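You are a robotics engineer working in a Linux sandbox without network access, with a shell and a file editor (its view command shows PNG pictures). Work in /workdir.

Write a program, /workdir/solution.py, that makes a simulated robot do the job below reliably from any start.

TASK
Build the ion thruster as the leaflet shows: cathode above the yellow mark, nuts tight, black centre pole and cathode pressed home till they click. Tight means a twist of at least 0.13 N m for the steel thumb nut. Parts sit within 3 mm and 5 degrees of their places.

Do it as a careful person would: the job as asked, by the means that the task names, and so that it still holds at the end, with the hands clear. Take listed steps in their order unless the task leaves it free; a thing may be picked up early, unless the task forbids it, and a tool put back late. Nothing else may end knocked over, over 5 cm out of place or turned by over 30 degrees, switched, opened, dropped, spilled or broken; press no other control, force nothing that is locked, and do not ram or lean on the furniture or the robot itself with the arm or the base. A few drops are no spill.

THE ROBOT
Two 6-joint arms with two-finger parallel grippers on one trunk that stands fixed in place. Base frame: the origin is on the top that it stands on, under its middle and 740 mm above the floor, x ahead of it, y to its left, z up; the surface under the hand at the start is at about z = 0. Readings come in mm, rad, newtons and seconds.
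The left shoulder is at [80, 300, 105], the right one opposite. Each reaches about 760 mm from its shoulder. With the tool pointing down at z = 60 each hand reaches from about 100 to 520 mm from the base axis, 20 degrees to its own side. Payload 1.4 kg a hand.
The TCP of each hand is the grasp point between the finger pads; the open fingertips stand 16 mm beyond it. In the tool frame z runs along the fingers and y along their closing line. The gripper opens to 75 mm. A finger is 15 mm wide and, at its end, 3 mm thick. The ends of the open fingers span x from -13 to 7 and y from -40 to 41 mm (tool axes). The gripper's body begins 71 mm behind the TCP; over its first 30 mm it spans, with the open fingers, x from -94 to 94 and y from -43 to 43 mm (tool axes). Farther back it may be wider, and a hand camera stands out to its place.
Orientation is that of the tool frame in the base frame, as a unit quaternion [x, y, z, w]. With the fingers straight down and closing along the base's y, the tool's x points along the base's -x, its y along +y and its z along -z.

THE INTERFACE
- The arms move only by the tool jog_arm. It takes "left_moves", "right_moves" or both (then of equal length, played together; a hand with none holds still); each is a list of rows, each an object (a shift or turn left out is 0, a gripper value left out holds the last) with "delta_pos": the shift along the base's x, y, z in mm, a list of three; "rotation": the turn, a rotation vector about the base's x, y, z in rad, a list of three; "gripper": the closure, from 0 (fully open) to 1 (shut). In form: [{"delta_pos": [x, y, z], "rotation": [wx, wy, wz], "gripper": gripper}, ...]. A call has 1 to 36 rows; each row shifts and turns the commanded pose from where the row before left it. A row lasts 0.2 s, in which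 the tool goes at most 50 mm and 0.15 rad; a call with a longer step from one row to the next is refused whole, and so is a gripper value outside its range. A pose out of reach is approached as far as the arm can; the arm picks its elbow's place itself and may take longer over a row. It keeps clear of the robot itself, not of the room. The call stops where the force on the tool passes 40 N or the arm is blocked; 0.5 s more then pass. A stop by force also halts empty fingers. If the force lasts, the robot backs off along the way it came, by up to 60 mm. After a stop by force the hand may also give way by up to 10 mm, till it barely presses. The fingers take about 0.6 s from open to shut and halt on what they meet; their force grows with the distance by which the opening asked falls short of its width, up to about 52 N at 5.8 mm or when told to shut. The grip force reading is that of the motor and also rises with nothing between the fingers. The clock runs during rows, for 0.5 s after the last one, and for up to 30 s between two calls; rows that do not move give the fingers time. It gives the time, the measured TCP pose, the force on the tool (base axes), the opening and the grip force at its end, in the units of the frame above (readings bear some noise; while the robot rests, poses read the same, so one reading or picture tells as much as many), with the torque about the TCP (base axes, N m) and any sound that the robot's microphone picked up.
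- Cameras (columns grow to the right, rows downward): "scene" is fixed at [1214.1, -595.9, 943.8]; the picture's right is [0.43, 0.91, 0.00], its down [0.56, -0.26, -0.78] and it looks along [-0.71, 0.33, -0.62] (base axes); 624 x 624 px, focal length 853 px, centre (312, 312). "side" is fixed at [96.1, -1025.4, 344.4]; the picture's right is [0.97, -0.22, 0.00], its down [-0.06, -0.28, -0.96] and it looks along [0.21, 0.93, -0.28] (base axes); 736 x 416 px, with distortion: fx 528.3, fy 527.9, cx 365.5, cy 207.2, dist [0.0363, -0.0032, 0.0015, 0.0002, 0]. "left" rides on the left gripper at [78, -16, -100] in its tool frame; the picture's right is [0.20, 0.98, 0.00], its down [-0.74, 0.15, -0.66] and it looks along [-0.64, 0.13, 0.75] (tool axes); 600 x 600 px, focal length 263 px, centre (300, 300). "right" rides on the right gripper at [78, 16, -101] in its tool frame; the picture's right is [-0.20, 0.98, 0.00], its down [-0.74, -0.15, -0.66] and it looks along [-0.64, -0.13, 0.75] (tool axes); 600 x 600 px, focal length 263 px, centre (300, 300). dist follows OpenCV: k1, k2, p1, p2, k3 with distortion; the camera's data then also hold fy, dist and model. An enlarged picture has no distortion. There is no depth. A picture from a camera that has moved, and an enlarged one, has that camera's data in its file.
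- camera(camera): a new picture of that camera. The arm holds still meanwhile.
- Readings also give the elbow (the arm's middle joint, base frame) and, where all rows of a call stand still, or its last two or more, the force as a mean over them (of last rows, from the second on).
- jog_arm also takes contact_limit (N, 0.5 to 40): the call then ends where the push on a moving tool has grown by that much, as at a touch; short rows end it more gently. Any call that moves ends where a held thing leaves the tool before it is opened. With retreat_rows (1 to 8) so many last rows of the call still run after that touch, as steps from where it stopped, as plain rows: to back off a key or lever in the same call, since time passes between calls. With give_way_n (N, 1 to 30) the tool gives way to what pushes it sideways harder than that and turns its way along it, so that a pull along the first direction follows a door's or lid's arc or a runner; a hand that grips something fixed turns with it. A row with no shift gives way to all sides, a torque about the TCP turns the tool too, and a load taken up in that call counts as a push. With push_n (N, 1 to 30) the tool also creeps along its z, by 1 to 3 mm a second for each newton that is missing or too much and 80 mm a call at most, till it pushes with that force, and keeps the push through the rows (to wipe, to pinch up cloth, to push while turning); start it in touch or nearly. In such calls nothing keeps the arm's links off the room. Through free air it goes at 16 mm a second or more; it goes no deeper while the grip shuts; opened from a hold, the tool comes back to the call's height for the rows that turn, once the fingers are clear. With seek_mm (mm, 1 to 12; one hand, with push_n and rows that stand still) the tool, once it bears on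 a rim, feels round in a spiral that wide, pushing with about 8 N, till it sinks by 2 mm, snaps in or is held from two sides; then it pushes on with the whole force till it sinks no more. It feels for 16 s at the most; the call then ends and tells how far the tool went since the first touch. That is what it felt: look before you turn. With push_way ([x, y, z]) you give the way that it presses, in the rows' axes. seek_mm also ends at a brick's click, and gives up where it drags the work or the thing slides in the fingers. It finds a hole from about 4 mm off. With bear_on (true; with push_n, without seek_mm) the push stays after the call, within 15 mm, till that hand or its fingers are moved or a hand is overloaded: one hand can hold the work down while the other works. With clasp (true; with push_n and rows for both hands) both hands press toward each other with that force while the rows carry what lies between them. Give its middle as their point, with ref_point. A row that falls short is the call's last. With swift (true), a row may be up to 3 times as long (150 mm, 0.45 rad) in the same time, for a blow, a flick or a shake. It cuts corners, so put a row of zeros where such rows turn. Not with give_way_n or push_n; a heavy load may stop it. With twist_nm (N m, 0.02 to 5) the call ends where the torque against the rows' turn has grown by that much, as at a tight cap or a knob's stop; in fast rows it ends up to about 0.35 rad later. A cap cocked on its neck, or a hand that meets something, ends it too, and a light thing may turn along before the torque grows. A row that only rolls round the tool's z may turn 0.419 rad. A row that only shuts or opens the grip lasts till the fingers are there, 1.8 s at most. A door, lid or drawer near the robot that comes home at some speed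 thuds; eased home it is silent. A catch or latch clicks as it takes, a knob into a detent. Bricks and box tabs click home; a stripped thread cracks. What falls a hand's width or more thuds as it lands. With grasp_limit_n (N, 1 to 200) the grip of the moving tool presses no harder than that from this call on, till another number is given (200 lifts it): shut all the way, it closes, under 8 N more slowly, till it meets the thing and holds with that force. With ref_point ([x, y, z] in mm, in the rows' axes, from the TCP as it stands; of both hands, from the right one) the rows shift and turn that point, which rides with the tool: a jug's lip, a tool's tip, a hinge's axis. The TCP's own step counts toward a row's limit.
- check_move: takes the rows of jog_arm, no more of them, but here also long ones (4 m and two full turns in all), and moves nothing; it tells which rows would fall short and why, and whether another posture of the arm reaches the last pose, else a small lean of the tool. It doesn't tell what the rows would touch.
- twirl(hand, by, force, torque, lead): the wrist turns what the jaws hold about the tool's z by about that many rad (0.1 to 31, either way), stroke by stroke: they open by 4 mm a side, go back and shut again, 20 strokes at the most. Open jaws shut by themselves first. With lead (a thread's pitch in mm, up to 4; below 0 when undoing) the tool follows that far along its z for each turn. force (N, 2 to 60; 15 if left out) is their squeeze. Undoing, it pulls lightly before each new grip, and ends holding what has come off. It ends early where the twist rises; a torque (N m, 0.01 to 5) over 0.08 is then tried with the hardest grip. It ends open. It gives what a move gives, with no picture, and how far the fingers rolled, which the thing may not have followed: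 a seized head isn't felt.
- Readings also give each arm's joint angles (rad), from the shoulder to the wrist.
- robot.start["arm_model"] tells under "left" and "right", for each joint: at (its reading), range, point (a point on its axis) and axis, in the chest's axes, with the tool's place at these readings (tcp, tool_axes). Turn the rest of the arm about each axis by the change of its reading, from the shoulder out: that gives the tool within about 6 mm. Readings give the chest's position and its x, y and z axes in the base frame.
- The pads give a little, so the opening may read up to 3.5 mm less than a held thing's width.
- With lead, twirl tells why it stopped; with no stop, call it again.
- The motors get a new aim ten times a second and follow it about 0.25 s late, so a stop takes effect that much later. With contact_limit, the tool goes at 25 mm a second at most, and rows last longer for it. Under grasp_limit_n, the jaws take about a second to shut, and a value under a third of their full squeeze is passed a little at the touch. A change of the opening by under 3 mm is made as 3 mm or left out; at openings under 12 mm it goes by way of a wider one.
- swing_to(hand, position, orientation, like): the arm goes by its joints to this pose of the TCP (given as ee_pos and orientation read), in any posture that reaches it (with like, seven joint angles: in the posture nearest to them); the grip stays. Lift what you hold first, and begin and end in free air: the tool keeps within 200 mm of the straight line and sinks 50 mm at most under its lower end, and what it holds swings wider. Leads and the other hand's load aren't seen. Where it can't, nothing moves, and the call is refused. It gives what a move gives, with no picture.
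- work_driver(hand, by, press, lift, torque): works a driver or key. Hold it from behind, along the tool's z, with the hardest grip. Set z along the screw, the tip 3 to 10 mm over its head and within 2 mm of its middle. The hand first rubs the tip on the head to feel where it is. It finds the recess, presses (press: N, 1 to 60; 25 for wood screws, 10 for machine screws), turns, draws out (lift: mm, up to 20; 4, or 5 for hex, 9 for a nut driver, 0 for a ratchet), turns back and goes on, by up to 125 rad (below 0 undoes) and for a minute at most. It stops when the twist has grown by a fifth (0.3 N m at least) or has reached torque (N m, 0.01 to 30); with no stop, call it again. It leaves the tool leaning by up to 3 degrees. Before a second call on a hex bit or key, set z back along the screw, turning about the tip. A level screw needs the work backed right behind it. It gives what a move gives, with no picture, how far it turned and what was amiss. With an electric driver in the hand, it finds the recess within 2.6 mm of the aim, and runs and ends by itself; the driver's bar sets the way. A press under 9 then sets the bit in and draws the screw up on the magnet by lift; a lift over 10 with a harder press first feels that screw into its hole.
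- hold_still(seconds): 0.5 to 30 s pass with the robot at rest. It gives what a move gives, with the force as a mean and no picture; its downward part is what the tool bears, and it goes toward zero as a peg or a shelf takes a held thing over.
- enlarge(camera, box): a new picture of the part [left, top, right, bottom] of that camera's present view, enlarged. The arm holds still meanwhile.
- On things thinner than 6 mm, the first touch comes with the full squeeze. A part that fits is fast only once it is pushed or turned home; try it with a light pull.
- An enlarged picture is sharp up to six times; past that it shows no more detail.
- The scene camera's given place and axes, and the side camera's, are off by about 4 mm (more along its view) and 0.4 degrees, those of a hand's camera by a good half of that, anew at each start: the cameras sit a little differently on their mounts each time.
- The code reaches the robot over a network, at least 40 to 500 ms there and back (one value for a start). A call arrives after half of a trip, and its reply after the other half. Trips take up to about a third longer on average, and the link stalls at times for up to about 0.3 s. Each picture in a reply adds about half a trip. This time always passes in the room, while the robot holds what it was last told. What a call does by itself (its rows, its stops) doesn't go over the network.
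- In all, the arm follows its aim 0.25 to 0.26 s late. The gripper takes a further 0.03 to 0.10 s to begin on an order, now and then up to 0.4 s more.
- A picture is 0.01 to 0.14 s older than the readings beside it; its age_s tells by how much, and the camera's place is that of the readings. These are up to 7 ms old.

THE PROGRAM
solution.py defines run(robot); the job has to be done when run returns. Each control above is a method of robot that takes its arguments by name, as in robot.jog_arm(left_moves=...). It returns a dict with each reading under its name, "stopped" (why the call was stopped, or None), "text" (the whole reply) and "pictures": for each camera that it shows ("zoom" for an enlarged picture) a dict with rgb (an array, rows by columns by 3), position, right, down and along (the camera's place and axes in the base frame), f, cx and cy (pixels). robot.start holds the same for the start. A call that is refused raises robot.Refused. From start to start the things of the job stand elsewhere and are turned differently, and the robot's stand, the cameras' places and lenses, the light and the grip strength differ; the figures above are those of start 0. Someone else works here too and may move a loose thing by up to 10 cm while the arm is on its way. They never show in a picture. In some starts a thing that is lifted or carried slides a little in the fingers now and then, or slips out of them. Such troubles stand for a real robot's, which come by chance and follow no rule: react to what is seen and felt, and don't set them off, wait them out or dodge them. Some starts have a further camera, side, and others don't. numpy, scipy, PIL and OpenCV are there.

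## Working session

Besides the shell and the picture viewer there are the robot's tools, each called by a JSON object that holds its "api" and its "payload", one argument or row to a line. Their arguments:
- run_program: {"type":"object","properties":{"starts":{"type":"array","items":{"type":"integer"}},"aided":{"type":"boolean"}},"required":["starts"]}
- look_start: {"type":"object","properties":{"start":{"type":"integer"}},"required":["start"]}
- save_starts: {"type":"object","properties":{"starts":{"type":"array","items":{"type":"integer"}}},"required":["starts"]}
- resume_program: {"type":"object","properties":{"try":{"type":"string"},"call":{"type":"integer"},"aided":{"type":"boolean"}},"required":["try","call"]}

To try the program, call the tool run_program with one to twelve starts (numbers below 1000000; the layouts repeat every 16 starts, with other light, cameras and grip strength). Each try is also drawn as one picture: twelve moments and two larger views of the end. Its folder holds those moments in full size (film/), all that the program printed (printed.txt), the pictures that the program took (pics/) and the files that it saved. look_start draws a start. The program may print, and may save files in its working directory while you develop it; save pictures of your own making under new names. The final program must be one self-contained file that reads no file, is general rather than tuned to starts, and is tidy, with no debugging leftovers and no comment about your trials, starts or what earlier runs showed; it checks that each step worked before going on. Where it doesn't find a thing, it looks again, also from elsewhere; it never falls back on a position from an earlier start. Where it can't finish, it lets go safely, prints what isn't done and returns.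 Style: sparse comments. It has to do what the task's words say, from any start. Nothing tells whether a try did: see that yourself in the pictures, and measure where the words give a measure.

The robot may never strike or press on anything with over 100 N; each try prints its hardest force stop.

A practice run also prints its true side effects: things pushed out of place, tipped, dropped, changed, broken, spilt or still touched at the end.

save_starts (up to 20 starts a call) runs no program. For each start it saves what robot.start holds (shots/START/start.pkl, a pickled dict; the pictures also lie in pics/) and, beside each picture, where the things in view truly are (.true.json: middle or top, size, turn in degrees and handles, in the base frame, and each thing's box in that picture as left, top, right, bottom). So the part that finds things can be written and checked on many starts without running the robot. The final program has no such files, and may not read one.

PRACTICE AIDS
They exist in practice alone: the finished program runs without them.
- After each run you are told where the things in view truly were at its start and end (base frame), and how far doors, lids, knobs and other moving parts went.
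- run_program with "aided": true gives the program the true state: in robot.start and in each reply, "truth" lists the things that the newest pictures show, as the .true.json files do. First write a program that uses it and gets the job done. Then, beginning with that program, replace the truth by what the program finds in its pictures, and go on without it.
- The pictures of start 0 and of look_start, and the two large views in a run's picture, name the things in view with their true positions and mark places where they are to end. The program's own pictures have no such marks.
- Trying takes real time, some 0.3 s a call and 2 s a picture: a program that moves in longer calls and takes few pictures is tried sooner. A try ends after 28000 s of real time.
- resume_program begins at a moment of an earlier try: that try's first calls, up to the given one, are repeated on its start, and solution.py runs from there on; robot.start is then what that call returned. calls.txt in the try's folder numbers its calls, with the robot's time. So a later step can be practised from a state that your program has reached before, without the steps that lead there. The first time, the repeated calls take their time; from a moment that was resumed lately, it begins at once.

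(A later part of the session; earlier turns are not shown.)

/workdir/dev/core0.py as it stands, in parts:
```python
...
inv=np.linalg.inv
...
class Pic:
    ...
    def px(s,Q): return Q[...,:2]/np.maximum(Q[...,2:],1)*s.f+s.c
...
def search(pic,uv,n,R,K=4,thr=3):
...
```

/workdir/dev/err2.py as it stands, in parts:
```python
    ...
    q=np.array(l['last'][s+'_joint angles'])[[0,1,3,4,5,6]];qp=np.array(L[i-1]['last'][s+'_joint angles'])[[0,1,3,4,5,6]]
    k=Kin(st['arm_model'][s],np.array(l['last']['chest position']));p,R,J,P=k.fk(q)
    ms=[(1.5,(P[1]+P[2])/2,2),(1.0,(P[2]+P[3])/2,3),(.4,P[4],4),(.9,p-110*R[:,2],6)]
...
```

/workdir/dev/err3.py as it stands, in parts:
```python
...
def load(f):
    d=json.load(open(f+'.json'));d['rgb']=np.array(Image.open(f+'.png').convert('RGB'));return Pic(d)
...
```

```bash
mkdir -p /workdir/src; cd /workdir
cat > src/a_geometry.py <<'EOF'
"""Builds the ion thruster. Lengths are in mm, angles in rad, poses are 4x4 matrices."""
from functools import cache

import cv2
import numpy as np
from numpy.linalg import inv, norm
from scipy.spatial import ConvexHull
from scipy.spatial.transform import Rotation

DEG = np.pi / 180
UP = np.array([0.0, 0.0, 1.0])
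DOWN = np.diag([-1.0, 1.0, -1.0, 1.0])
CORNERS = ((1, 1), (-1, 1), (-1, -1), (1, -1))


class Trouble(Exception):
    """A step did not work."""


# ---------------------------------------------------------------- geometry

def frame(R=np.eye(3), p=(0, 0, 0)):
    T = np.eye(4)
    T[:3, :3], T[:3, 3] = R, p
    return T


def shift(x, y, z):
    return frame(p=(x, y, z))


def turn(x, y, z):
    return frame(Rotation.from_rotvec([x, y, z]).as_matrix())


def yaw(a):
    return turn(0, 0, a)


def nudge(e):
    return frame(Rotation.from_rotvec(e[3:]).as_matrix(), e[:3])


def offset(T):
    return np.r_[T[:3, 3], Rotation.from_matrix(T[:3, :3]).as_rotvec()]


def apply(T, P):
    return np.asarray(P) @ T[:3, :3].T + T[:3, 3]


def unit(v):
    return v / (norm(v, axis=-1, keepdims=True) + 1e-12)


def skew(v):
    return np.cross(np.eye(3), v)


def heading(v):
    return np.arctan2(v[1], v[0])


def wrap(a):
    return (a + np.pi) % (2 * np.pi) - np.pi


def spread(move, tilt):
    return np.diag(np.r_[np.ones(3) * move, np.ones(3) * tilt] ** 2)


class Cylinder:
    def __init__(self, r, z0, z1, x=0.0, y=0.0):
        self.r, self.z0, self.z1, self.xy = r, z0, z1, np.array([x, y])

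    def distance(self, P):
        out = norm(P[:, :2] - self.xy, axis=1) - self.r
        off = np.maximum(self.z0 - P[:, 2], P[:, 2] - self.z1)
        return np.where((out > 0) & (off > 0), np.hypot(out, off), np.maximum(out, off))

    def crosses(self, P, D, grow):
        o = P[:, :2] - self.xy
        a, b = (D[:, :2] ** 2).sum(1) + 1e-9, (o * D[:, :2]).sum(1)
        w = np.sqrt(np.maximum(b * b - a * ((o * o).sum(1) - (self.r + grow) ** 2), 0))
        t = (np.array([[self.z0 - grow], [self.z1 + grow]]) - P[:, 2]) / (D[:, 2] + 1e-9)
        return np.maximum((-b - w) / a, t.min(0)).clip(0) < np.minimum((w - b) / a, t.max(0)).clip(None, 1)

    def points(self, step):
        rings = np.linspace(self.z0, self.z1, 2 + int((self.z1 - self.z0) / step))
        return np.vstack([circle(self.r, z, *self.xy, step=step)[0] for z in rings])


class Hull:
    def __init__(self, corners):
        self.corners = np.array(corners, float)
        self.hull = ConvexHull(self.corners)
        planes = np.unique(self.hull.equations.round(6), axis=0)
        self.n, self.d = planes[:, :3], planes[:, 3]

    def distance(self, P):
        return (P @ self.n.T + self.d).max(1)

    def crosses(self, P, D, grow):
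        rate = D @ self.n.T + 1e-9
        t = (grow - P @ self.n.T - self.d) / rate
        return np.where(rate < 0, t, 0).max(1).clip(0) < np.where(rate > 0, t, 1).min(1).clip(None, 1)

    def points(self, step):
        found = [self.corners]
        for a, b, c in self.corners[self.hull.simplices]:
            n = 1 + int(1.5 * max(norm(b - a), norm(c - a), norm(c - b)) / step)
            u, v = np.nonzero(np.add.outer(np.arange(n + 1), np.arange(n + 1)) <= n)
            found.append(a + np.outer(u / n, b - a) + np.outer(v / n, c - a))
        P = np.vstack(found)
        return P[np.unique(np.floor(P / step), axis=0, return_index=True)[1]]


def box(x0, x1, y0, y1, z0, z1):
    return Hull([(x, y, z) for x in (x0, x1) for y in (y0, y1) for z in (z0, z1)])


def circle(r, z, x=0.0, y=0.0, step=2.0):
    n = max(10, int(2 * np.pi * r / step))
    a = (np.arange(n) + 0.5) * 2 * np.pi / n
    c, s = np.cos(a), np.sin(a)
    return np.c_[x + r * c, y + r * s, z + 0 * a], np.c_[-s, c, 0 * a]


def line(a, b, step=2.0):
    a, b = np.array(a, float), np.array(b, float)
    n = max(2, int(norm(b - a) / step))
    return a + np.outer((np.arange(n) + 1) / (n + 1), b - a), np.tile(unit(b - a), (n, 1))


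def rectangle(x0, x1, y0, y1, z, step=2.0):
    c = [(x0, y0, z), (x1, y0, z), (x1, y1, z), (x0, y1, z)]
    return joined([line(c[i - 1], c[i], step) for i in range(4)])


def joined(edges):
    return np.vstack([e[0] for e in edges]), np.vstack([e[1] for e in edges])


class Shape:
    """Solids hide and collide; edges and the outlines of the flanks are sought in pictures."""

    def __init__(self, solids, edges=(), flanks=(), step=2.0):
        self.solids, self.edges, self.flanks, self.step = solids, list(edges), flanks, step
        self.points = np.vstack([s.points(4.0) for s in solids])
        self.lo, self.hi = self.points.min(0), self.points.max(0)
        self.middle, self.radius = (self.lo + self.hi) / 2, norm(self.hi - self.lo) / 2

    def outline(self, eye):
        edges = list(self.edges)
        for c in self.flanks:
            view = eye[:2] - c.xy
            half = np.arccos(min(1.0, c.r / (norm(view) + 1e-9)))
            for a in heading(view) + np.array([half, -half]) if half else ():
                xy = c.xy + c.r * np.array([np.cos(a), np.sin(a)])
                edges.append(line([*xy, c.z0], [*xy, c.z1], self.step))
        return joined(edges)

    def hides(self, P, eye, grow):
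        return np.any([s.crosses(P, eye - P, grow) for s in self.solids], axis=0)

    def distance(self, P):
        return np.min([s.distance(P) for s in self.solids], axis=0)


class Body:
    def __init__(self, kind, shape, pose):
        self.kind, self.shape, self.pose = kind, shape, pose

    @property
    def middle(self):
        return apply(self.pose, self.shape.middle)

    def hides(self, P, eye, grow):
        back = inv(self.pose)
        return self.shape.hides(apply(back, P), apply(back, eye), grow)

    def clearance(self, P, limit=15.0):
        Q = apply(inv(self.pose), P)
        Q = Q[np.all((Q > self.shape.lo - limit) & (Q < self.shape.hi + limit), axis=1)]
        return min(limit, self.shape.distance(Q).min()) if len(Q) else limit


EOF
cat > dev/partdim.py <<'EOF'
exec(open('/workdir/src/a_geometry.py').read())
import pickle
from core0 import Pic,search
np.set_printoptions(precision=2,suppress=True,linewidth=200)
L=pickle.load(open('/workdir/runs/006_start3/parts3.pkl','rb'))
# rough tool error of start 3
def cam(l):
    s=l['side'];pic=Pic(l['zoom']);tcp=np.array(l['last'][s+'_ee_pos']);az=l['last'][s+'_joint angles'][0]*(1 if s=='right' else -1)
    w=np.array([-1.45,-4.4,2.]) if s=='right' else np.array([0,1.2,1.5])
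    return pic,shift(*tcp)@yaw(az)@turn(*(w*DEG))@yaw(-az)@shift(*-tcp)@pic.T
# index: (R, top z, ellipse picks in the 400 px sheet: left,right,top,bottom)
J={0:(24.5,21,(61,277,106,305)),1:(24.5,21,(76,278,116,270)),6:(11.5,19,(107,247,146,274)),10:(28,52,(49,270,138,321)),11:(28,52,(67,267,162,297)),14:(14,48,(128,273,199,330)),16:(11.5,42,(138,264,202,317)),18:(8.4,20,(145,243,201,291)),8:(10,28,(174,277,170,266))}
ims=[]
for i,(R,z,(a,b,c,d)) in J.items():
    pic,C=cam(L[i]);ray=C[:3,:3]@np.r_[(np.array([a+b,c+d])*.75-pic.c)/pic.f,1]
    p=C[:3,3]+ray*(2*R*pic.f/((b-a)*1.5));M=inv(C)@shift(*p);P,T=circle(R,0,step=R/20)
    for Rr in (8,6,4,3,2,2):
        uv=pic.px(apply(M,P));t=unit(pic.px(apply(M,P+.1*T))-uv);n=np.c_[t[:,1],-t[:,0]];off,_=search(pic,uv,n,Rr,K=2);r=off[np.arange(len(off)),np.abs(off).argmin(1)]
        Jm=np.array([((pic.px(apply(M@nudge(1e-4*u),P))-uv)*n).sum(1)/1e-4 for u in np.eye(6)]).T;w=np.maximum(1-(r/Rr)**2,0)**2
        M=M@nudge(np.linalg.solve(Jm.T@(Jm*w[:,None])+np.diag([.01,.01,.01,300,300,1e5]),Jm.T@(w*np.where(w>0,r,0))))
    B=C@M;rr=np.arange(1,R+3,.02);aa=np.arange(360)*DEG
    uv=pic.px(apply(M,np.stack([np.outer(np.cos(aa),rr),np.outer(np.sin(aa),rr),np.zeros((360,len(rr)))],-1))).astype('f')
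    pol=cv2.remap(pic.im,uv[...,0],uv[...,1],cv2.INTER_CUBIC);g=norm(pol[:,8:]-pol[:,:-8],axis=2);g=np.minimum(g,40).mean(0)
    pk=[(round(rr[k+4],2),int(g[k])) for k in range(10,len(g)-10) if g[k]==g[k-10:k+11].max() and g[k]>5]
    print(i,L[i]['tag'],B[:3,3],B[:3,2]/DEG,[(float(a),b) for a,b in pk])
    ims.append(cv2.resize(pol,(600,200)).clip(0,255).astype(np.uint8))
cv2.imwrite('/workdir/pics/a.png',np.vstack([np.hstack(ims[k*3:k*3+3]) for k in range(3)])[...,::-1])
EOF
cd dev; python3 partdim.py
```

```text
0 ring [ 374.37 -237.74   19.05] [ 5.05 -0.07 57.07] [(15.32, 7), (15.96, 15), (16.98, 6), (17.9, 8), (20.04, 7), (23.1, 10), (24.46, 17)]
1 ring [ 375.17 -235.68   12.78] [ 2.8  -0.36 57.23] [(15.42, 13), (17.6, 8), (19.72, 5), (22.66, 8), (24.48, 17)]
6 pole [ 224.1  -303.83   18.97] [ 2.59  0.43 57.24] [(11.52, 24)]
10 channel [ 236.86 -231.03   49.43] [-4.91 -0.94 57.08] [(7.24, 7), (10.56, 8), (12.02, 5), (12.66, 5), (14.54, 7), (15.24, 8), (16.1, 10), (18.54, 8), (20.46, 6), (23.44, 6), (27.98, 12), (29.46, 8)]
11 channel [ 237.76 -230.19   41.82] [-5.95 -1.73 56.96] [(4.94, 8), (6.68, 6), (8.34, 8), (15.1, 8), (16.98, 8), (17.7, 10), (19.38, 10), (27.98, 14), (29.76, 8)]
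14 coil [403.29 113.15  51.32] [-2.72  0.5  57.23] [(5.2, 40), (5.22, 40), (5.24, 40), (5.26, 40), (5.74, 10), (6.64, 6), (13.98, 39), (15.18, 10), (15.88, 10), (16.46, 9)]
16 small [406.08 188.13  45.03] [-3.46 -0.09 57.19] [(5.22, 40), (5.24, 40), (5.72, 6), (6.56, 5), (10.92, 10), (11.5, 40), (12.1, 12), (12.64, 11), (13.3, 10), (13.86, 9)]
18 nut [326.89 112.19  22.13] [ 0.03  0.01 57.3 ] [(2.76, 29), (3.26, 35), (8.4, 36), (9.02, 13)]
8 holder [ 219.31 -363.57   27.86] [ 0.11  0.07 57.3 ] [(5.5, 40), (5.52, 40), (5.54, 40), (5.56, 40), (5.58, 40), (10.0, 34)]
```

View /workdir/pics/a.png

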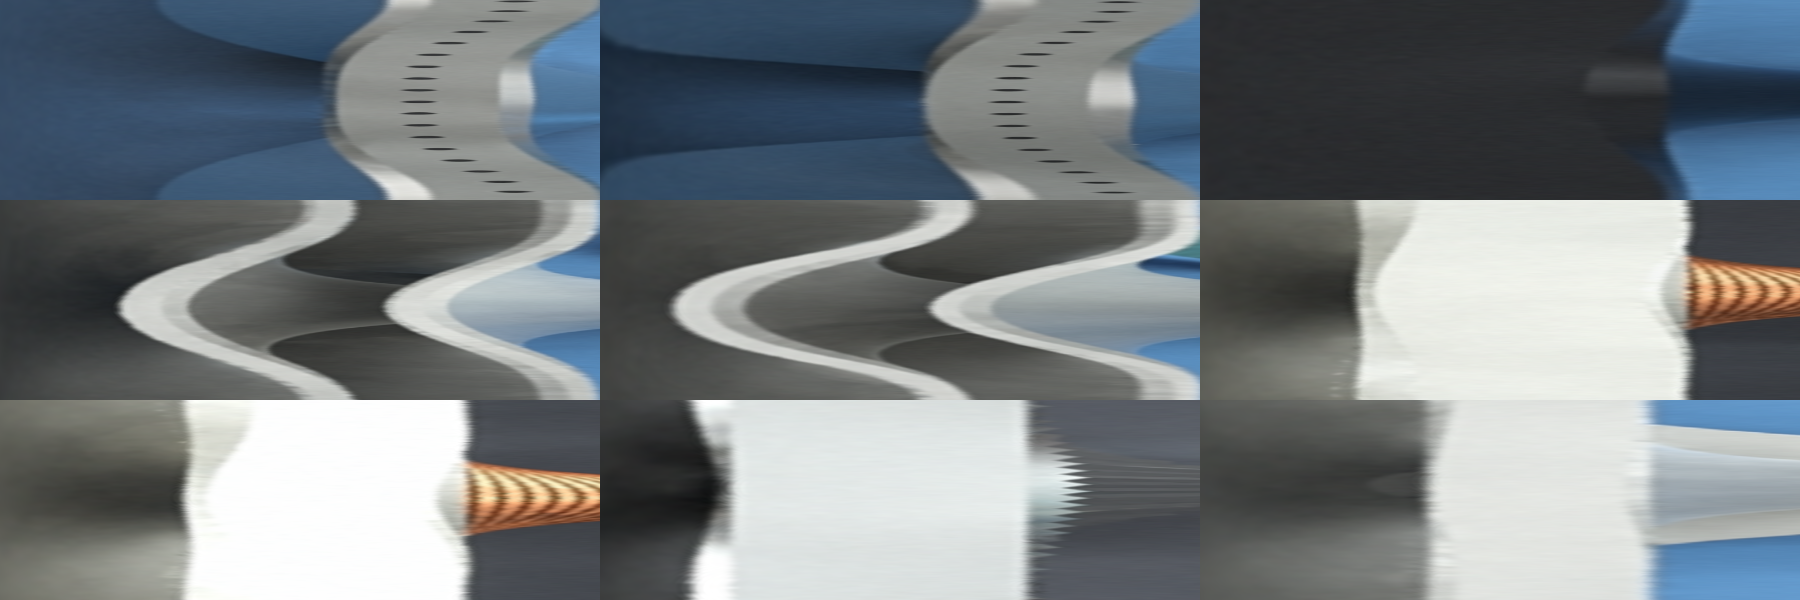

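```bash
cd /workdir; python3 - <<'EOF'
s=open('src/a_geometry.py').read()
old=s[s.index('class Shape:'):s.index('    def hides(self, P, eye, grow):\n        return np.any')]
new='''class Shape:
    """Solids hide and collide; edges, rims and the outlines of flanks are sought in pictures.

    A rim (r, z, out, up) is a circle that shows only where its face, with that normal, does.
    """

    def __init__(self, solids, edges=(), rims=(), flanks=(), step=2.0):
        self.solids, self.edges, self.rims, self.flanks, self.step = solids, list(edges), rims, flanks, step
        self.points = np.vstack([s.points(4.0) for s in solids])
        self.lo, self.hi = self.points.min(0), self.points.max(0)
        self.middle, self.radius = (self.lo + self.hi) / 2, norm(self.hi - self.lo) / 2

    def outline(self, eye):
        edges = list(self.edges)
        for r, z, out, up in self.rims:
            P, D = circle(r, z, step=self.step)
            shows = (unit(eye - P) * unit(np.c_[P[:, :2] * out / r, np.full(len(P), up)])).sum(1) > 0.12
            edges.append((P[shows], D[shows]))
        for c in self.flanks:
            view = eye[:2] - c.xy
            half = np.arccos(min(1.0, c.r / (norm(view) + 1e-9)))
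            for a in heading(view) + np.array([half, -half]) if half else ():
                xy = c.xy + c.r * np.array([np.cos(a), np.sin(a)])
                edges.append(line([*xy, c.z0], [*xy, c.z1], self.step))
        return joined(edges)

'''
open('src/a_geometry.py','w').write(s.replace(old,new))
EOF
cat > src/c_vision.py <<'EOF'
# ---------------------------------------------------------------- pictures

class Picture:
    def __init__(self, data):
        self.rgb, self.f = data["rgb"], data["f"]
        self.centre = np.array([data["cx"], data["cy"]]) - 0.5
        axes = np.array([data["right"], data["down"], data["along"]]).T
        self.pose = self.read_pose = frame(Rotation.from_matrix(axes).as_matrix(), data["position"])
        self.soft = cv2.GaussianBlur(self.rgb.astype(np.float32), (0, 0), 0.8)
        self.grain = max(2.0, 3 * float(np.median(np.abs(self.soft[2::4] - self.soft[1:-1:4]))))
        self.hand, self.fields = [], {}

    @property
    def eye(self):
        return self.pose[:3, 3]

    def project(self, P):
        Q = apply(inv(self.pose), P)
        return Q[..., :2] / np.maximum(Q[..., 2:], 1.0) * self.f + self.centre

    def tangents(self, P, D):
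        uv = self.project(P)
        return uv, unit(self.project(P + 0.1 * D) - uv)

    def on_level(self, uv, z):
        ray = np.concatenate([(uv - self.centre) / self.f, np.ones_like(uv[..., :1])], -1) @ self.pose[:3, :3].T
        return self.eye + ray * (z - self.eye[2]) / np.minimum(ray[..., 2:], -1e-3)

    def inside(self, uv, rim=4):
        return np.all((uv > rim) & (uv < np.array(self.rgb.shape[1::-1]) - 1 - rim), axis=-1)

    def sees(self, P, blockers=(), grow=1.0):
        seen = self.inside(self.project(P))
        for b in [*self.hand, *blockers]:
            if seen.any():
                seen[seen] = ~b.hides(P[seen], self.eye, grow)
        return seen

    def colours(self, P):
        return sample(self.soft, self.project(P))

    def field(self, blur):
        """Edge directions as doubled angles, of about unit length on a clear edge."""
        if blur not in self.fields:
            self.fields[blur] = direction_field(cv2.GaussianBlur(self.soft, (0, 0), blur / 2), self.grain, blur)
        return self.fields[blur]


def sample(image, uv):
    flat = uv.reshape(-1, uv.shape[-2] if uv.ndim > 1 else 1, 2).astype(np.float32)
    rows = [cv2.remap(image, flat[i:i + 30000], None, cv2.INTER_LINEAR, borderMode=cv2.BORDER_REPLICATE)
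            for i in range(0, len(flat), 30000)]
    return np.concatenate(rows).reshape(uv.shape[:-1] + image.shape[2:])


def direction_field(image, grain, blur):
    gx, gy = (cv2.Sobel(image, cv2.CV_32F, *d, scale=1 / 8) for d in ((1, 0), (0, 1)))
    xx, yy, xy = (gx * gx).mean(2), (gy * gy).mean(2), (gx * gy).mean(2)
    energy = xx + yy
    floor = (1.5 * grain) ** 2 / max(1.0, blur) + 0.25 * cv2.dilate(energy, np.ones((1 + 2 * int(blur + 1),) * 2))
    return cv2.GaussianBlur(np.dstack([yy - xx, -2 * xy]) / (energy + floor)[..., None], (0, 0), blur / 2)


def support(pic, uv, t, blur):
    """How well the picture's edges run along the tangents t at the points uv."""
    g = sample(pic.field(blur), uv)
    return (g[..., 0] * (t[..., 0] ** 2 - t[..., 1] ** 2) + g[..., 1] * 2 * t[..., 0] * t[..., 1]) * pic.inside(uv)


def peaks(score, size, least, most):
    rows, cols = np.nonzero((score >= cv2.dilate(score, np.ones((size, size)))) & (score > least))
    order = np.argsort(-score[rows, cols])[:most]
    return rows[order], cols[order]


def edges_across(pic, uv, t, reach):
    """Offsets and strengths of the strongest edges on the normal through each point."""
    n = np.c_[t[:, 1], -t[:, 0]]
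    s = np.arange(-reach - 1.5, reach + 1.6, 0.5)
    strips = np.array([sample(pic.soft, uv[:, None] + s[:, None] * n[:, None] + k * t[:, None]) for k in (-1.5, 0, 1.5)])
    mean = strips.mean(0)
    g = np.sqrt(((mean[:, 2:] - mean[:, :-2]) ** 2).mean(2))
    along = np.sqrt(((strips[2] - strips[0]) ** 2).mean(2))[:, 2:-2] / 3
    a, b, c = g[:, :-2], g[:, 1:-1], g[:, 2:]
    peak = (b > a) & (b >= c) & (b > pic.grain) & (along < 0.5 * b)
    at = s[2:-2] + 0.25 * (a - c) / np.minimum(a - 2 * b + c, -1e-6)
    best = np.argsort(-b * peak, axis=1)[:, :5]
    strength = np.take_along_axis(b * peak, best, 1)
    return np.where(strength > 0, np.take_along_axis(at, best, 1), 1e3), strength


def visible_edges(pic, body, blockers):
    P, D = body.shape.outline(apply(inv(body.pose), pic.eye))
    W = apply(body.pose, P)
    seen = pic.sees(W, blockers) & ~body.hides(W, pic.eye, -0.15)
    return P[seen], D[seen]


def image_rates(pic, pose, P, n):
    """Pixels along n that the body's points P move per mm and rad of the body, in its own axes."""
    M = inv(pic.pose) @ pose
    Q = apply(M, P)
    g = (np.c_[n, -(n * Q[:, :2]).sum(1) / Q[:, 2]] * pic.f / Q[:, 2:]) @ M[:3, :3]
    return np.c_[g, np.cross(P, g)]


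class Fit:
    def __init__(self, pose, info=None, score=0.0, count=0):
        self.pose, self.info, self.score, self.count = pose, info, score, count


def settle(pic, body, start, cov, blockers, width):
    """Slides the body's edges onto the picture's, from the pose start, with the body's pose as the prior."""
    pose, prior = start, inv(cov)
    for wide, narrow in ((width, width / 2), (width / 2, 1.0), (1.2, 0.6)):
        P, D = visible_edges(pic, Body(body.kind, body.shape, pose), blockers)
        if len(P) < 12:
            return Fit(body.pose)
        uv, t = pic.tangents(apply(pose, P), D @ pose[:3, :3].T)
        at, strength = edges_across(pic, uv, t, np.ceil(2.5 * wide))
        J = image_rates(pic, pose, P, np.c_[t[:, 1], -t[:, 0]])
        away, e = offset(inv(body.pose) @ pose), np.zeros(6)
        trust = np.sqrt(strength / (strength.max(1, keepdims=True) + 3 * pic.grain))
        for sigma in np.geomspace(wide, narrow, 8):
            r = at - (J @ e)[:, None]
            w = trust * np.exp(-0.5 * (r / sigma) ** 2)
            w *= min(1.0, 60 / len(P)) / (w.sum(1, keepdims=True) + 0.1) / (0.8 * sigma) ** 2
            info = J.T @ (J * w.sum(1, keepdims=True))
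            e += np.linalg.solve(info + prior, J.T @ (w * r).sum(1) - prior @ (away + e))
        pose = pose @ nudge(e)
    hits = np.abs(at - (J @ e)[:, None]).min(1) < 1.1
    return Fit(pose, info, hits.mean(), len(P))


def fit(pic, body, cov, blockers=(), tries=3):
    """The pose near the body's, within cov, at which its edges best match the picture."""
    P, D = visible_edges(pic, body, blockers)
    if len(P) < 12:
        return Fit(body.pose)
    uv, t = pic.tangents(apply(body.pose, P), D @ body.pose[:3, :3].T)
    J = np.array([image_rates(pic, body.pose, P, np.tile(n, (len(P), 1))) for n in np.eye(2)])
    mean = J.mean(1)
    sway = mean @ cov @ mean.T
    reach = min(90.0, 3 * np.sqrt(np.linalg.eigvalsh(sway)[1]) + 2)
    gain = cov @ mean.T @ inv(sway + 0.1 * np.eye(2))
    rest = J - mean[:, None]
    width = np.clip(np.sqrt(np.einsum("kni,ij,knj->", rest, cov - gain @ mean @ cov, rest) / len(P)), 2.0, 6.0)
    blur = 2 if max(width, reach / 12) < 3 else 4
    steps = np.arange(-reach, reach + 1, blur / 2)
    grid = np.stack(np.meshgrid(steps, steps), -1)
    few = slice(None, None, 1 + len(P) // 150)
    score = support(pic, uv[few] + grid[..., None, :], t[few], blur).mean(-1)
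    score *= np.exp(-0.02 * ((grid @ inv(sway + 4 * np.eye(2))) * grid).sum(-1))
    starts = [grid[r, c] for r, c in zip(*peaks(score.astype(np.float32), 5, 0.6 * score.max(), tries))]
    fits = [settle(pic, body, body.pose @ nudge(gain @ s), cov, blockers, width) for s in starts]
    return max(fits, key=lambda f: f.score, default=Fit(body.pose))


EOF
cat > dev/lib.py <<'EOF'
import pickle,json,glob,sys,time
for _f in sorted(glob.glob('/workdir/src/*.py')): exec(compile(open(_f).read(),_f,'exec'))
np.set_printoptions(precision=2,suppress=True,linewidth=200)
def overlay(pic,body,blockers=(),k=1,im=None):
    if im is None: im=cv2.resize(pic.rgb,None,fx=k,fy=k,interpolation=cv2.INTER_CUBIC)
    P,D=visible_edges(pic,body,blockers)
    if len(P)<2: return im
    uv,t=pic.tangents(apply(body.pose,P),D@body.pose[:3,:3].T);at,_=edges_across(pic,uv,t,3)
    for q,o in zip(uv,np.abs(at).min(1)): cv2.circle(im,tuple(np.round((q+.5)*k-.5).astype(int)),1,(0,255,0) if o<1.1 else (255,0,0),-1)
    return im
def sheet(ims,n,name='a',scale=1):
    h=max(i.shape[0] for i in ims);w=max(i.shape[1] for i in ims);out=np.zeros((h*((len(ims)+n-1)//n),w*n,3),np.uint8)
    for i,im in enumerate(ims): out[i//n*h:i//n*h+im.shape[0],i%n*w:i%n*w+im.shape[1]]=im
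    if scale!=1: out=cv2.resize(out,None,fx=scale,fy=scale,interpolation=cv2.INTER_AREA)
    cv2.imwrite(f'/workdir/pics/{name}.png',out[...,::-1])
def fit_dims(make,D,views,fixed,cov,sig=(3,2,1.5,1.2,1,.8,.7,.6,.6),blockers=lambda k:()):
    names=list(D);d=np.array([D[k] for k in names],float);d0=d.copy();nd=len(d);poses=[v[1] for v in views];mk=lambda d:make(**dict(zip(names,d)))
    for s in sig:
        sh=mk(d);shs=[mk(d+1e-4*u) for u in np.eye(nd)];H=np.eye(nd)*2;g=2*(d0-d);sc=[]
        for k,(pic,p0) in enumerate(views):
            f=settle(pic,Body('',sh,poses[k]),poses[k],cov,blockers(k),2*s);T=poses[k]=f.pose;sc.append(f.score);eye=apply(inv(T),pic.eye)
            P,Dn=sh.outline(eye);W=apply(T,P);ok=pic.sees(W,blockers(k))&~Body('',sh,T).hides(W,pic.eye,-.15)
            uv,t=pic.tangents(W[ok],Dn[ok]@T[:3,:3].T);at,st=edges_across(pic,uv,t,np.ceil(3*s));A=image_rates(pic,T,P[ok],np.c_[t[:,1],-t[:,0]])
            Ps=[q.outline(eye)[0] for q in shs];B=np.array([(((Q-P)[ok]/1e-4)*A[:,:3]).sum(1) if len(Q)==len(P) and np.abs(Q-P).max()<.01 else 0*A[:,0] for Q in Ps]).T
            w=np.sqrt(st/(st.max(1,keepdims=True)+6))*np.exp(-.5*(at/s)**2);w/=w.sum(1,keepdims=True)+.1;W1=w.sum(1);r=(w*at).sum(1)/(W1+1e-9);q=np.sqrt(W1)
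            A=np.vstack([A*q[:,None],np.diag([.01,.01,.01,1,1,1])]);B=np.vstack([B*q[:,None],np.zeros((6,nd))]);r=np.r_[r*q,np.zeros(6)]
            Q=np.linalg.qr(A)[0];B=B-Q@(Q.T@B);H+=B.T@B;g+=B.T@r
        for nme in fixed: i=names.index(nme);H[i,i]+=1e8;g[i]+=1e8*(d0[i]-d[i])
        d=d+np.linalg.solve(H,g)
    print({k:float(round(v,2)) for k,v in zip(names,d)},np.array(sc))
    return mk(d),poses
EOF
cat > dev/partdim2.py <<'EOF'
from lib import *
L=pickle.load(open('/workdir/runs/006_start3/parts3.pkl','rb'))
def cam(l,key='zoom'):
    s=l['side'];pic=Picture(l[key]);tcp=np.array(l['last'][s+'_ee_pos']);az=l['last'][s+'_joint angles'][0]*(1 if s=='right' else -1)
    w=np.array([-1.45,-4.4,2.]) if s=='right' else np.array([0,1.2,1.5])
    pic.pose=shift(*tcp)@yaw(az)@turn(*(w*DEG))@yaw(-az)@shift(*-tcp)@pic.pose;return pic
C=Cylinder
def tube(R,H,c,ri,ci,b): return Shape([C(R,0,H-2)],rims=[(R,H-c,1,1),(R-c,H,0,1),(ri+ci,H,0,1),(ri,H-ci,-1,1),(R,b,1,0)],flanks=[C(R,2,H-2)],step=1.03)
def channel(R,H,c,r1,c1,r2,c2,r3,c3,b,h2): return Shape([C(R,0,H-2)],rims=[(R,H-c,1,1),(R-c,H,0,1),(r1+c1,H,0,1),(r1,H-c1,-1,1),(r2,h2-c2,1,1),(r2-c2,h2,0,1),(r3+c3,h2,0,1),(r3,h2-c3,-1,1),(R,b,1,0)],flanks=[C(R,2,H-2)],step=1.03)
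def coil(R,H,c,t,ri,ci,rw,b): return Shape([C(rw,0,H-2),C(R,H-t,H-1)],rims=[(R,H-c,1,1),(R,H-t,1,0),(ri+ci,H,0,1),(ri,H-ci,-1,1),(R,b,1,0)],flanks=[C(rw,3,H-3)],step=1.03)
def pole(R,H,c,b): return Shape([C(R,0,H-2)],rims=[(R,H-c,1,1),(R-c,H,0,1),(R,b,1,0)],flanks=[C(R,2,H-2)],step=.53)
def nut(R,H,rt,ri,ci,b,rc): return Shape([C(R-.3,5,H-2)],rims=[(rt,H,0,1),(ri+ci,H,0,1),(ri,H-ci,-1,1),(R-.2,b,1,0),(rc,0.3,1,0)],flanks=[C(R,6,H-2)],step=.53)
def holder(R,H,r,ri,t): return Shape([C(R,0,t),C(r,0,H-1)],rims=[(R,t,0,1),(R,0,1,0),(r,H,0,1),(ri,H,0,1),(r,t,1,0)],flanks=[C(r,t+1,H-1)],step=1.03)
def plate(a,t,h,p,ph,x0,x1,by,H,br,bx,cc):
    return Shape([box(-a,a,-a,a,0,t),box(x0,x1,-by,by,0,H)],[joined([line((s*a,-42,z),(s*a,42,z)) for s in (1,-1) for z in (0,t)]+[line((-42,s*a,z),(42,s*a,z)) for s in (1,-1) for z in (0,t)]),circle(h,t),rectangle(x0,x1,-by,by,H,1.03),circle(br,H,bx,0,step=1.03)]+[circle(ph,t,p*i,p*j,step=1.03) for i,j in CORNERS]+[line((x,y,6),(x,y,22)) for x in (x0,x1) for y in (-by,by)])
def cath(r,H,r0,z0,z1,rc,zt,rt): return Shape([C(r0,0,z0),C(rc,z0,z1),C(r,z1,zt)],rims=[(r0,.5,1,0),(rc,z0,1,0),(rc,z1,1,1),(r,zt,1,1),(rt,H,0,1),(r,z1,1,0),(1.3,H,0,1)],flanks=[C(r0,1,z0-1),C(rc,z0+.3,z1-.3),C(r,z1+1,zt-1)],step=.53)
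cov=spread(5,1.5*DEG);ims=[]
for make,D,ix,pose,fixed in (
 (tube,dict(R=24.5,H=18,c=1,ri=15.8,ci=1,b=1),(0,1),shift(375,-233,4),['R','H']),
 (channel,dict(R=28,H=48,c=.6,r1=25,c1=1,r2=15,c2=.8,r3=12,c3=.6,b=.6,h2=48),(10,11),shift(240,-222,4),['R','H']),
 (coil,dict(R=14,H=44,c=.2,t=1.5,ri=5.3,ci=.8,rw=13.4,b=.2),(14,15),shift(403,113,4),['R','H']),
 (coil,dict(R=11.5,H=38,c=.2,t=1.5,ri=5.3,ci=.8,rw=11,b=.2),(16,17),shift(406,188,4),['R','H']),
 (pole,dict(R=11.5,H=16,c=1.2,b=.4),(6,7),shift(226,-303,4),['R','H']),
 (nut,dict(R=9,H=16,rt=8.4,ri=2.7,ci=.5,b=5,rc=6.5),(18,19),shift(325,114,4),['rt','H']),
 (holder,dict(R=19,H=24,r=10,ri=5.5,t=4),(8,9),shift(218,-371,4),['H','r']),
 (plate,dict(a=48,t=4,h=29,p=38.2,ph=3.2,x0=31,x1=48,by=9,H=24,br=5.2,bx=39.5,cc=2),(2,3,4,5),shift(343,-352,4)@yaw(-97*DEG),['a','t']),
 (cath,dict(r=6.5,H=52,r0=5,z0=15,z1=20,rc=8,zt=49,rt=3.8),(12,13),shift(272,-137,8)@yaw(188*DEG)@turn(0,92*DEG,0)@shift(0,0,-26),['H']),
 ):
    V=[]
    for i in ix:
        pic=cam(L[i]);f=fit(pic,Body('',make(**D),pose),cov,tries=6);V.append((pic,f.pose))
    sh,ps=fit_dims(make,D,V,fixed,spread(2,1*DEG))
    print('    ',[ (p[:3,3]-pose[:3,3],(p[:3,2]-pose[:3,2])/DEG) for p in ps][:2])
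    ims.append(overlay(V[0][0],Body('',sh,ps[0])))
sheet(ims,3)
EOF
cd dev; time python3 partdim2.py | sed 's/array//g'
```

```text
{'R': 24.5, 'H': 18.0, 'c': 1.03, 'ri': 15.59, 'ci': 1.03, 'b': 0.92} [0.9 0.9]
     [(([-0.8 , -4.84,  0.57]), ([ 0.13,  0.26, -0.  ])), (([-0.46, -2.67, -6.48]), ([ 0.25, -0.41, -0.  ]))]
{'R': 28.0, 'H': 48.0, 'c': 0.8, 'r1': 24.89, 'c1': 0.83, 'r2': 15.02, 'c2': 0.79, 'r3': 11.93, 'c3': 0.11, 'b': 0.54, 'h2': 47.91} [0.91 0.92]
     [(([-1.74, -8.69,  2.38]), ([ 0.14,  0.34, -0.  ])), (([-1.87, -7.91, -4.68]), ([ 0.42, -0.13, -0.  ]))]
{'R': 14.0, 'H': 44.0, 'c': 0.99, 't': 1.63, 'ri': 5.21, 'ci': 1.02, 'rw': 13.73, 'b': 0.58} [0.95 0.9 ]
     [(([ 1.54, -0.19,  4.82]), ([-2.  ,  0.54, -0.04])), (([3.92, 0.01, 5.93]), ([-4.21,  1.03, -0.16]))]
{'R': 11.5, 'H': 38.0, 'c': 0.95, 't': 1.56, 'ri': 5.19, 'ci': 0.99, 'rw': 11.21, 'b': 0.18} [0.91 0.82]
     [(([1.29, 0.09, 4.68]), ([-2.41,  0.12, -0.05])), (([3.32, 1.66, 6.14]), ([-5.01,  0.14, -0.22]))]
{'R': 11.5, 'H': 16.0, 'c': 1.22, 'b': 0.25} [0.83 0.92]
     [(([-1.66, -0.98, -0.01]), ([ 0.22,  0.4 , -0.  ])), (([-1.55, -0.08, -4.89]), ([ 0.2 ,  0.07, -0.  ]))]
{'R': 9.06, 'H': 16.0, 'rt': 8.4, 'ri': 2.81, 'ci': 0.45, 'b': 6.45, 'rc': 5.64} [0.77 0.89]
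     [(([ 1.99, -2.04,  1.89]), ([ 0.  ,  0.67, -0.  ])), (([ 3.61, -1.72,  4.45]), ([-0.27, -0.38, -0.  ]))]
{'R': 18.25, 'H': 24.0, 'r': 10.0, 'ri': 5.57, 't': 4.87} [0.85 0.8 ]
     [(([ 2.38,  6.58, -1.59]), ([-0.69,  1.1 , -0.01])), (([ 2.3 ,  7.27, -8.4 ]), ([-1.09,  0.59, -0.01]))]
{'a': 48.0, 't': 4.0, 'h': 28.48, 'p': 37.98, 'ph': 2.89, 'x0': 30.99, 'x1': 47.76, 'by': 9.85, 'H': 23.76, 'br': 5.32, 'bx': 39.39, 'cc': 2.0} [0.99 1.   1.   0.97]
     [(([-1.17,  1.91,  0.82]), ([ 0.43,  0.31, -0.  ])), (([-0.39,  3.43, -6.38]), ([ 0.27, -0.35, -0.  ]))]
{'r': 6.6, 'H': 52.0, 'r0': 4.73, 'z0': 15.69, 'z1': 21.37, 'rc': 7.65, 'zt': 49.41, 'rt': 4.14} [0.62 0.61]
     [(([  0.33, -13.73,   0.97]), ([-0.35,  2.77,  1.54])), (([ -0.86, -13.38,  -4.36]), ([-0.29,  2.12,  2.21]))]
real	0m6.955s
user	0m6.832s
sys	0m0.296s
```

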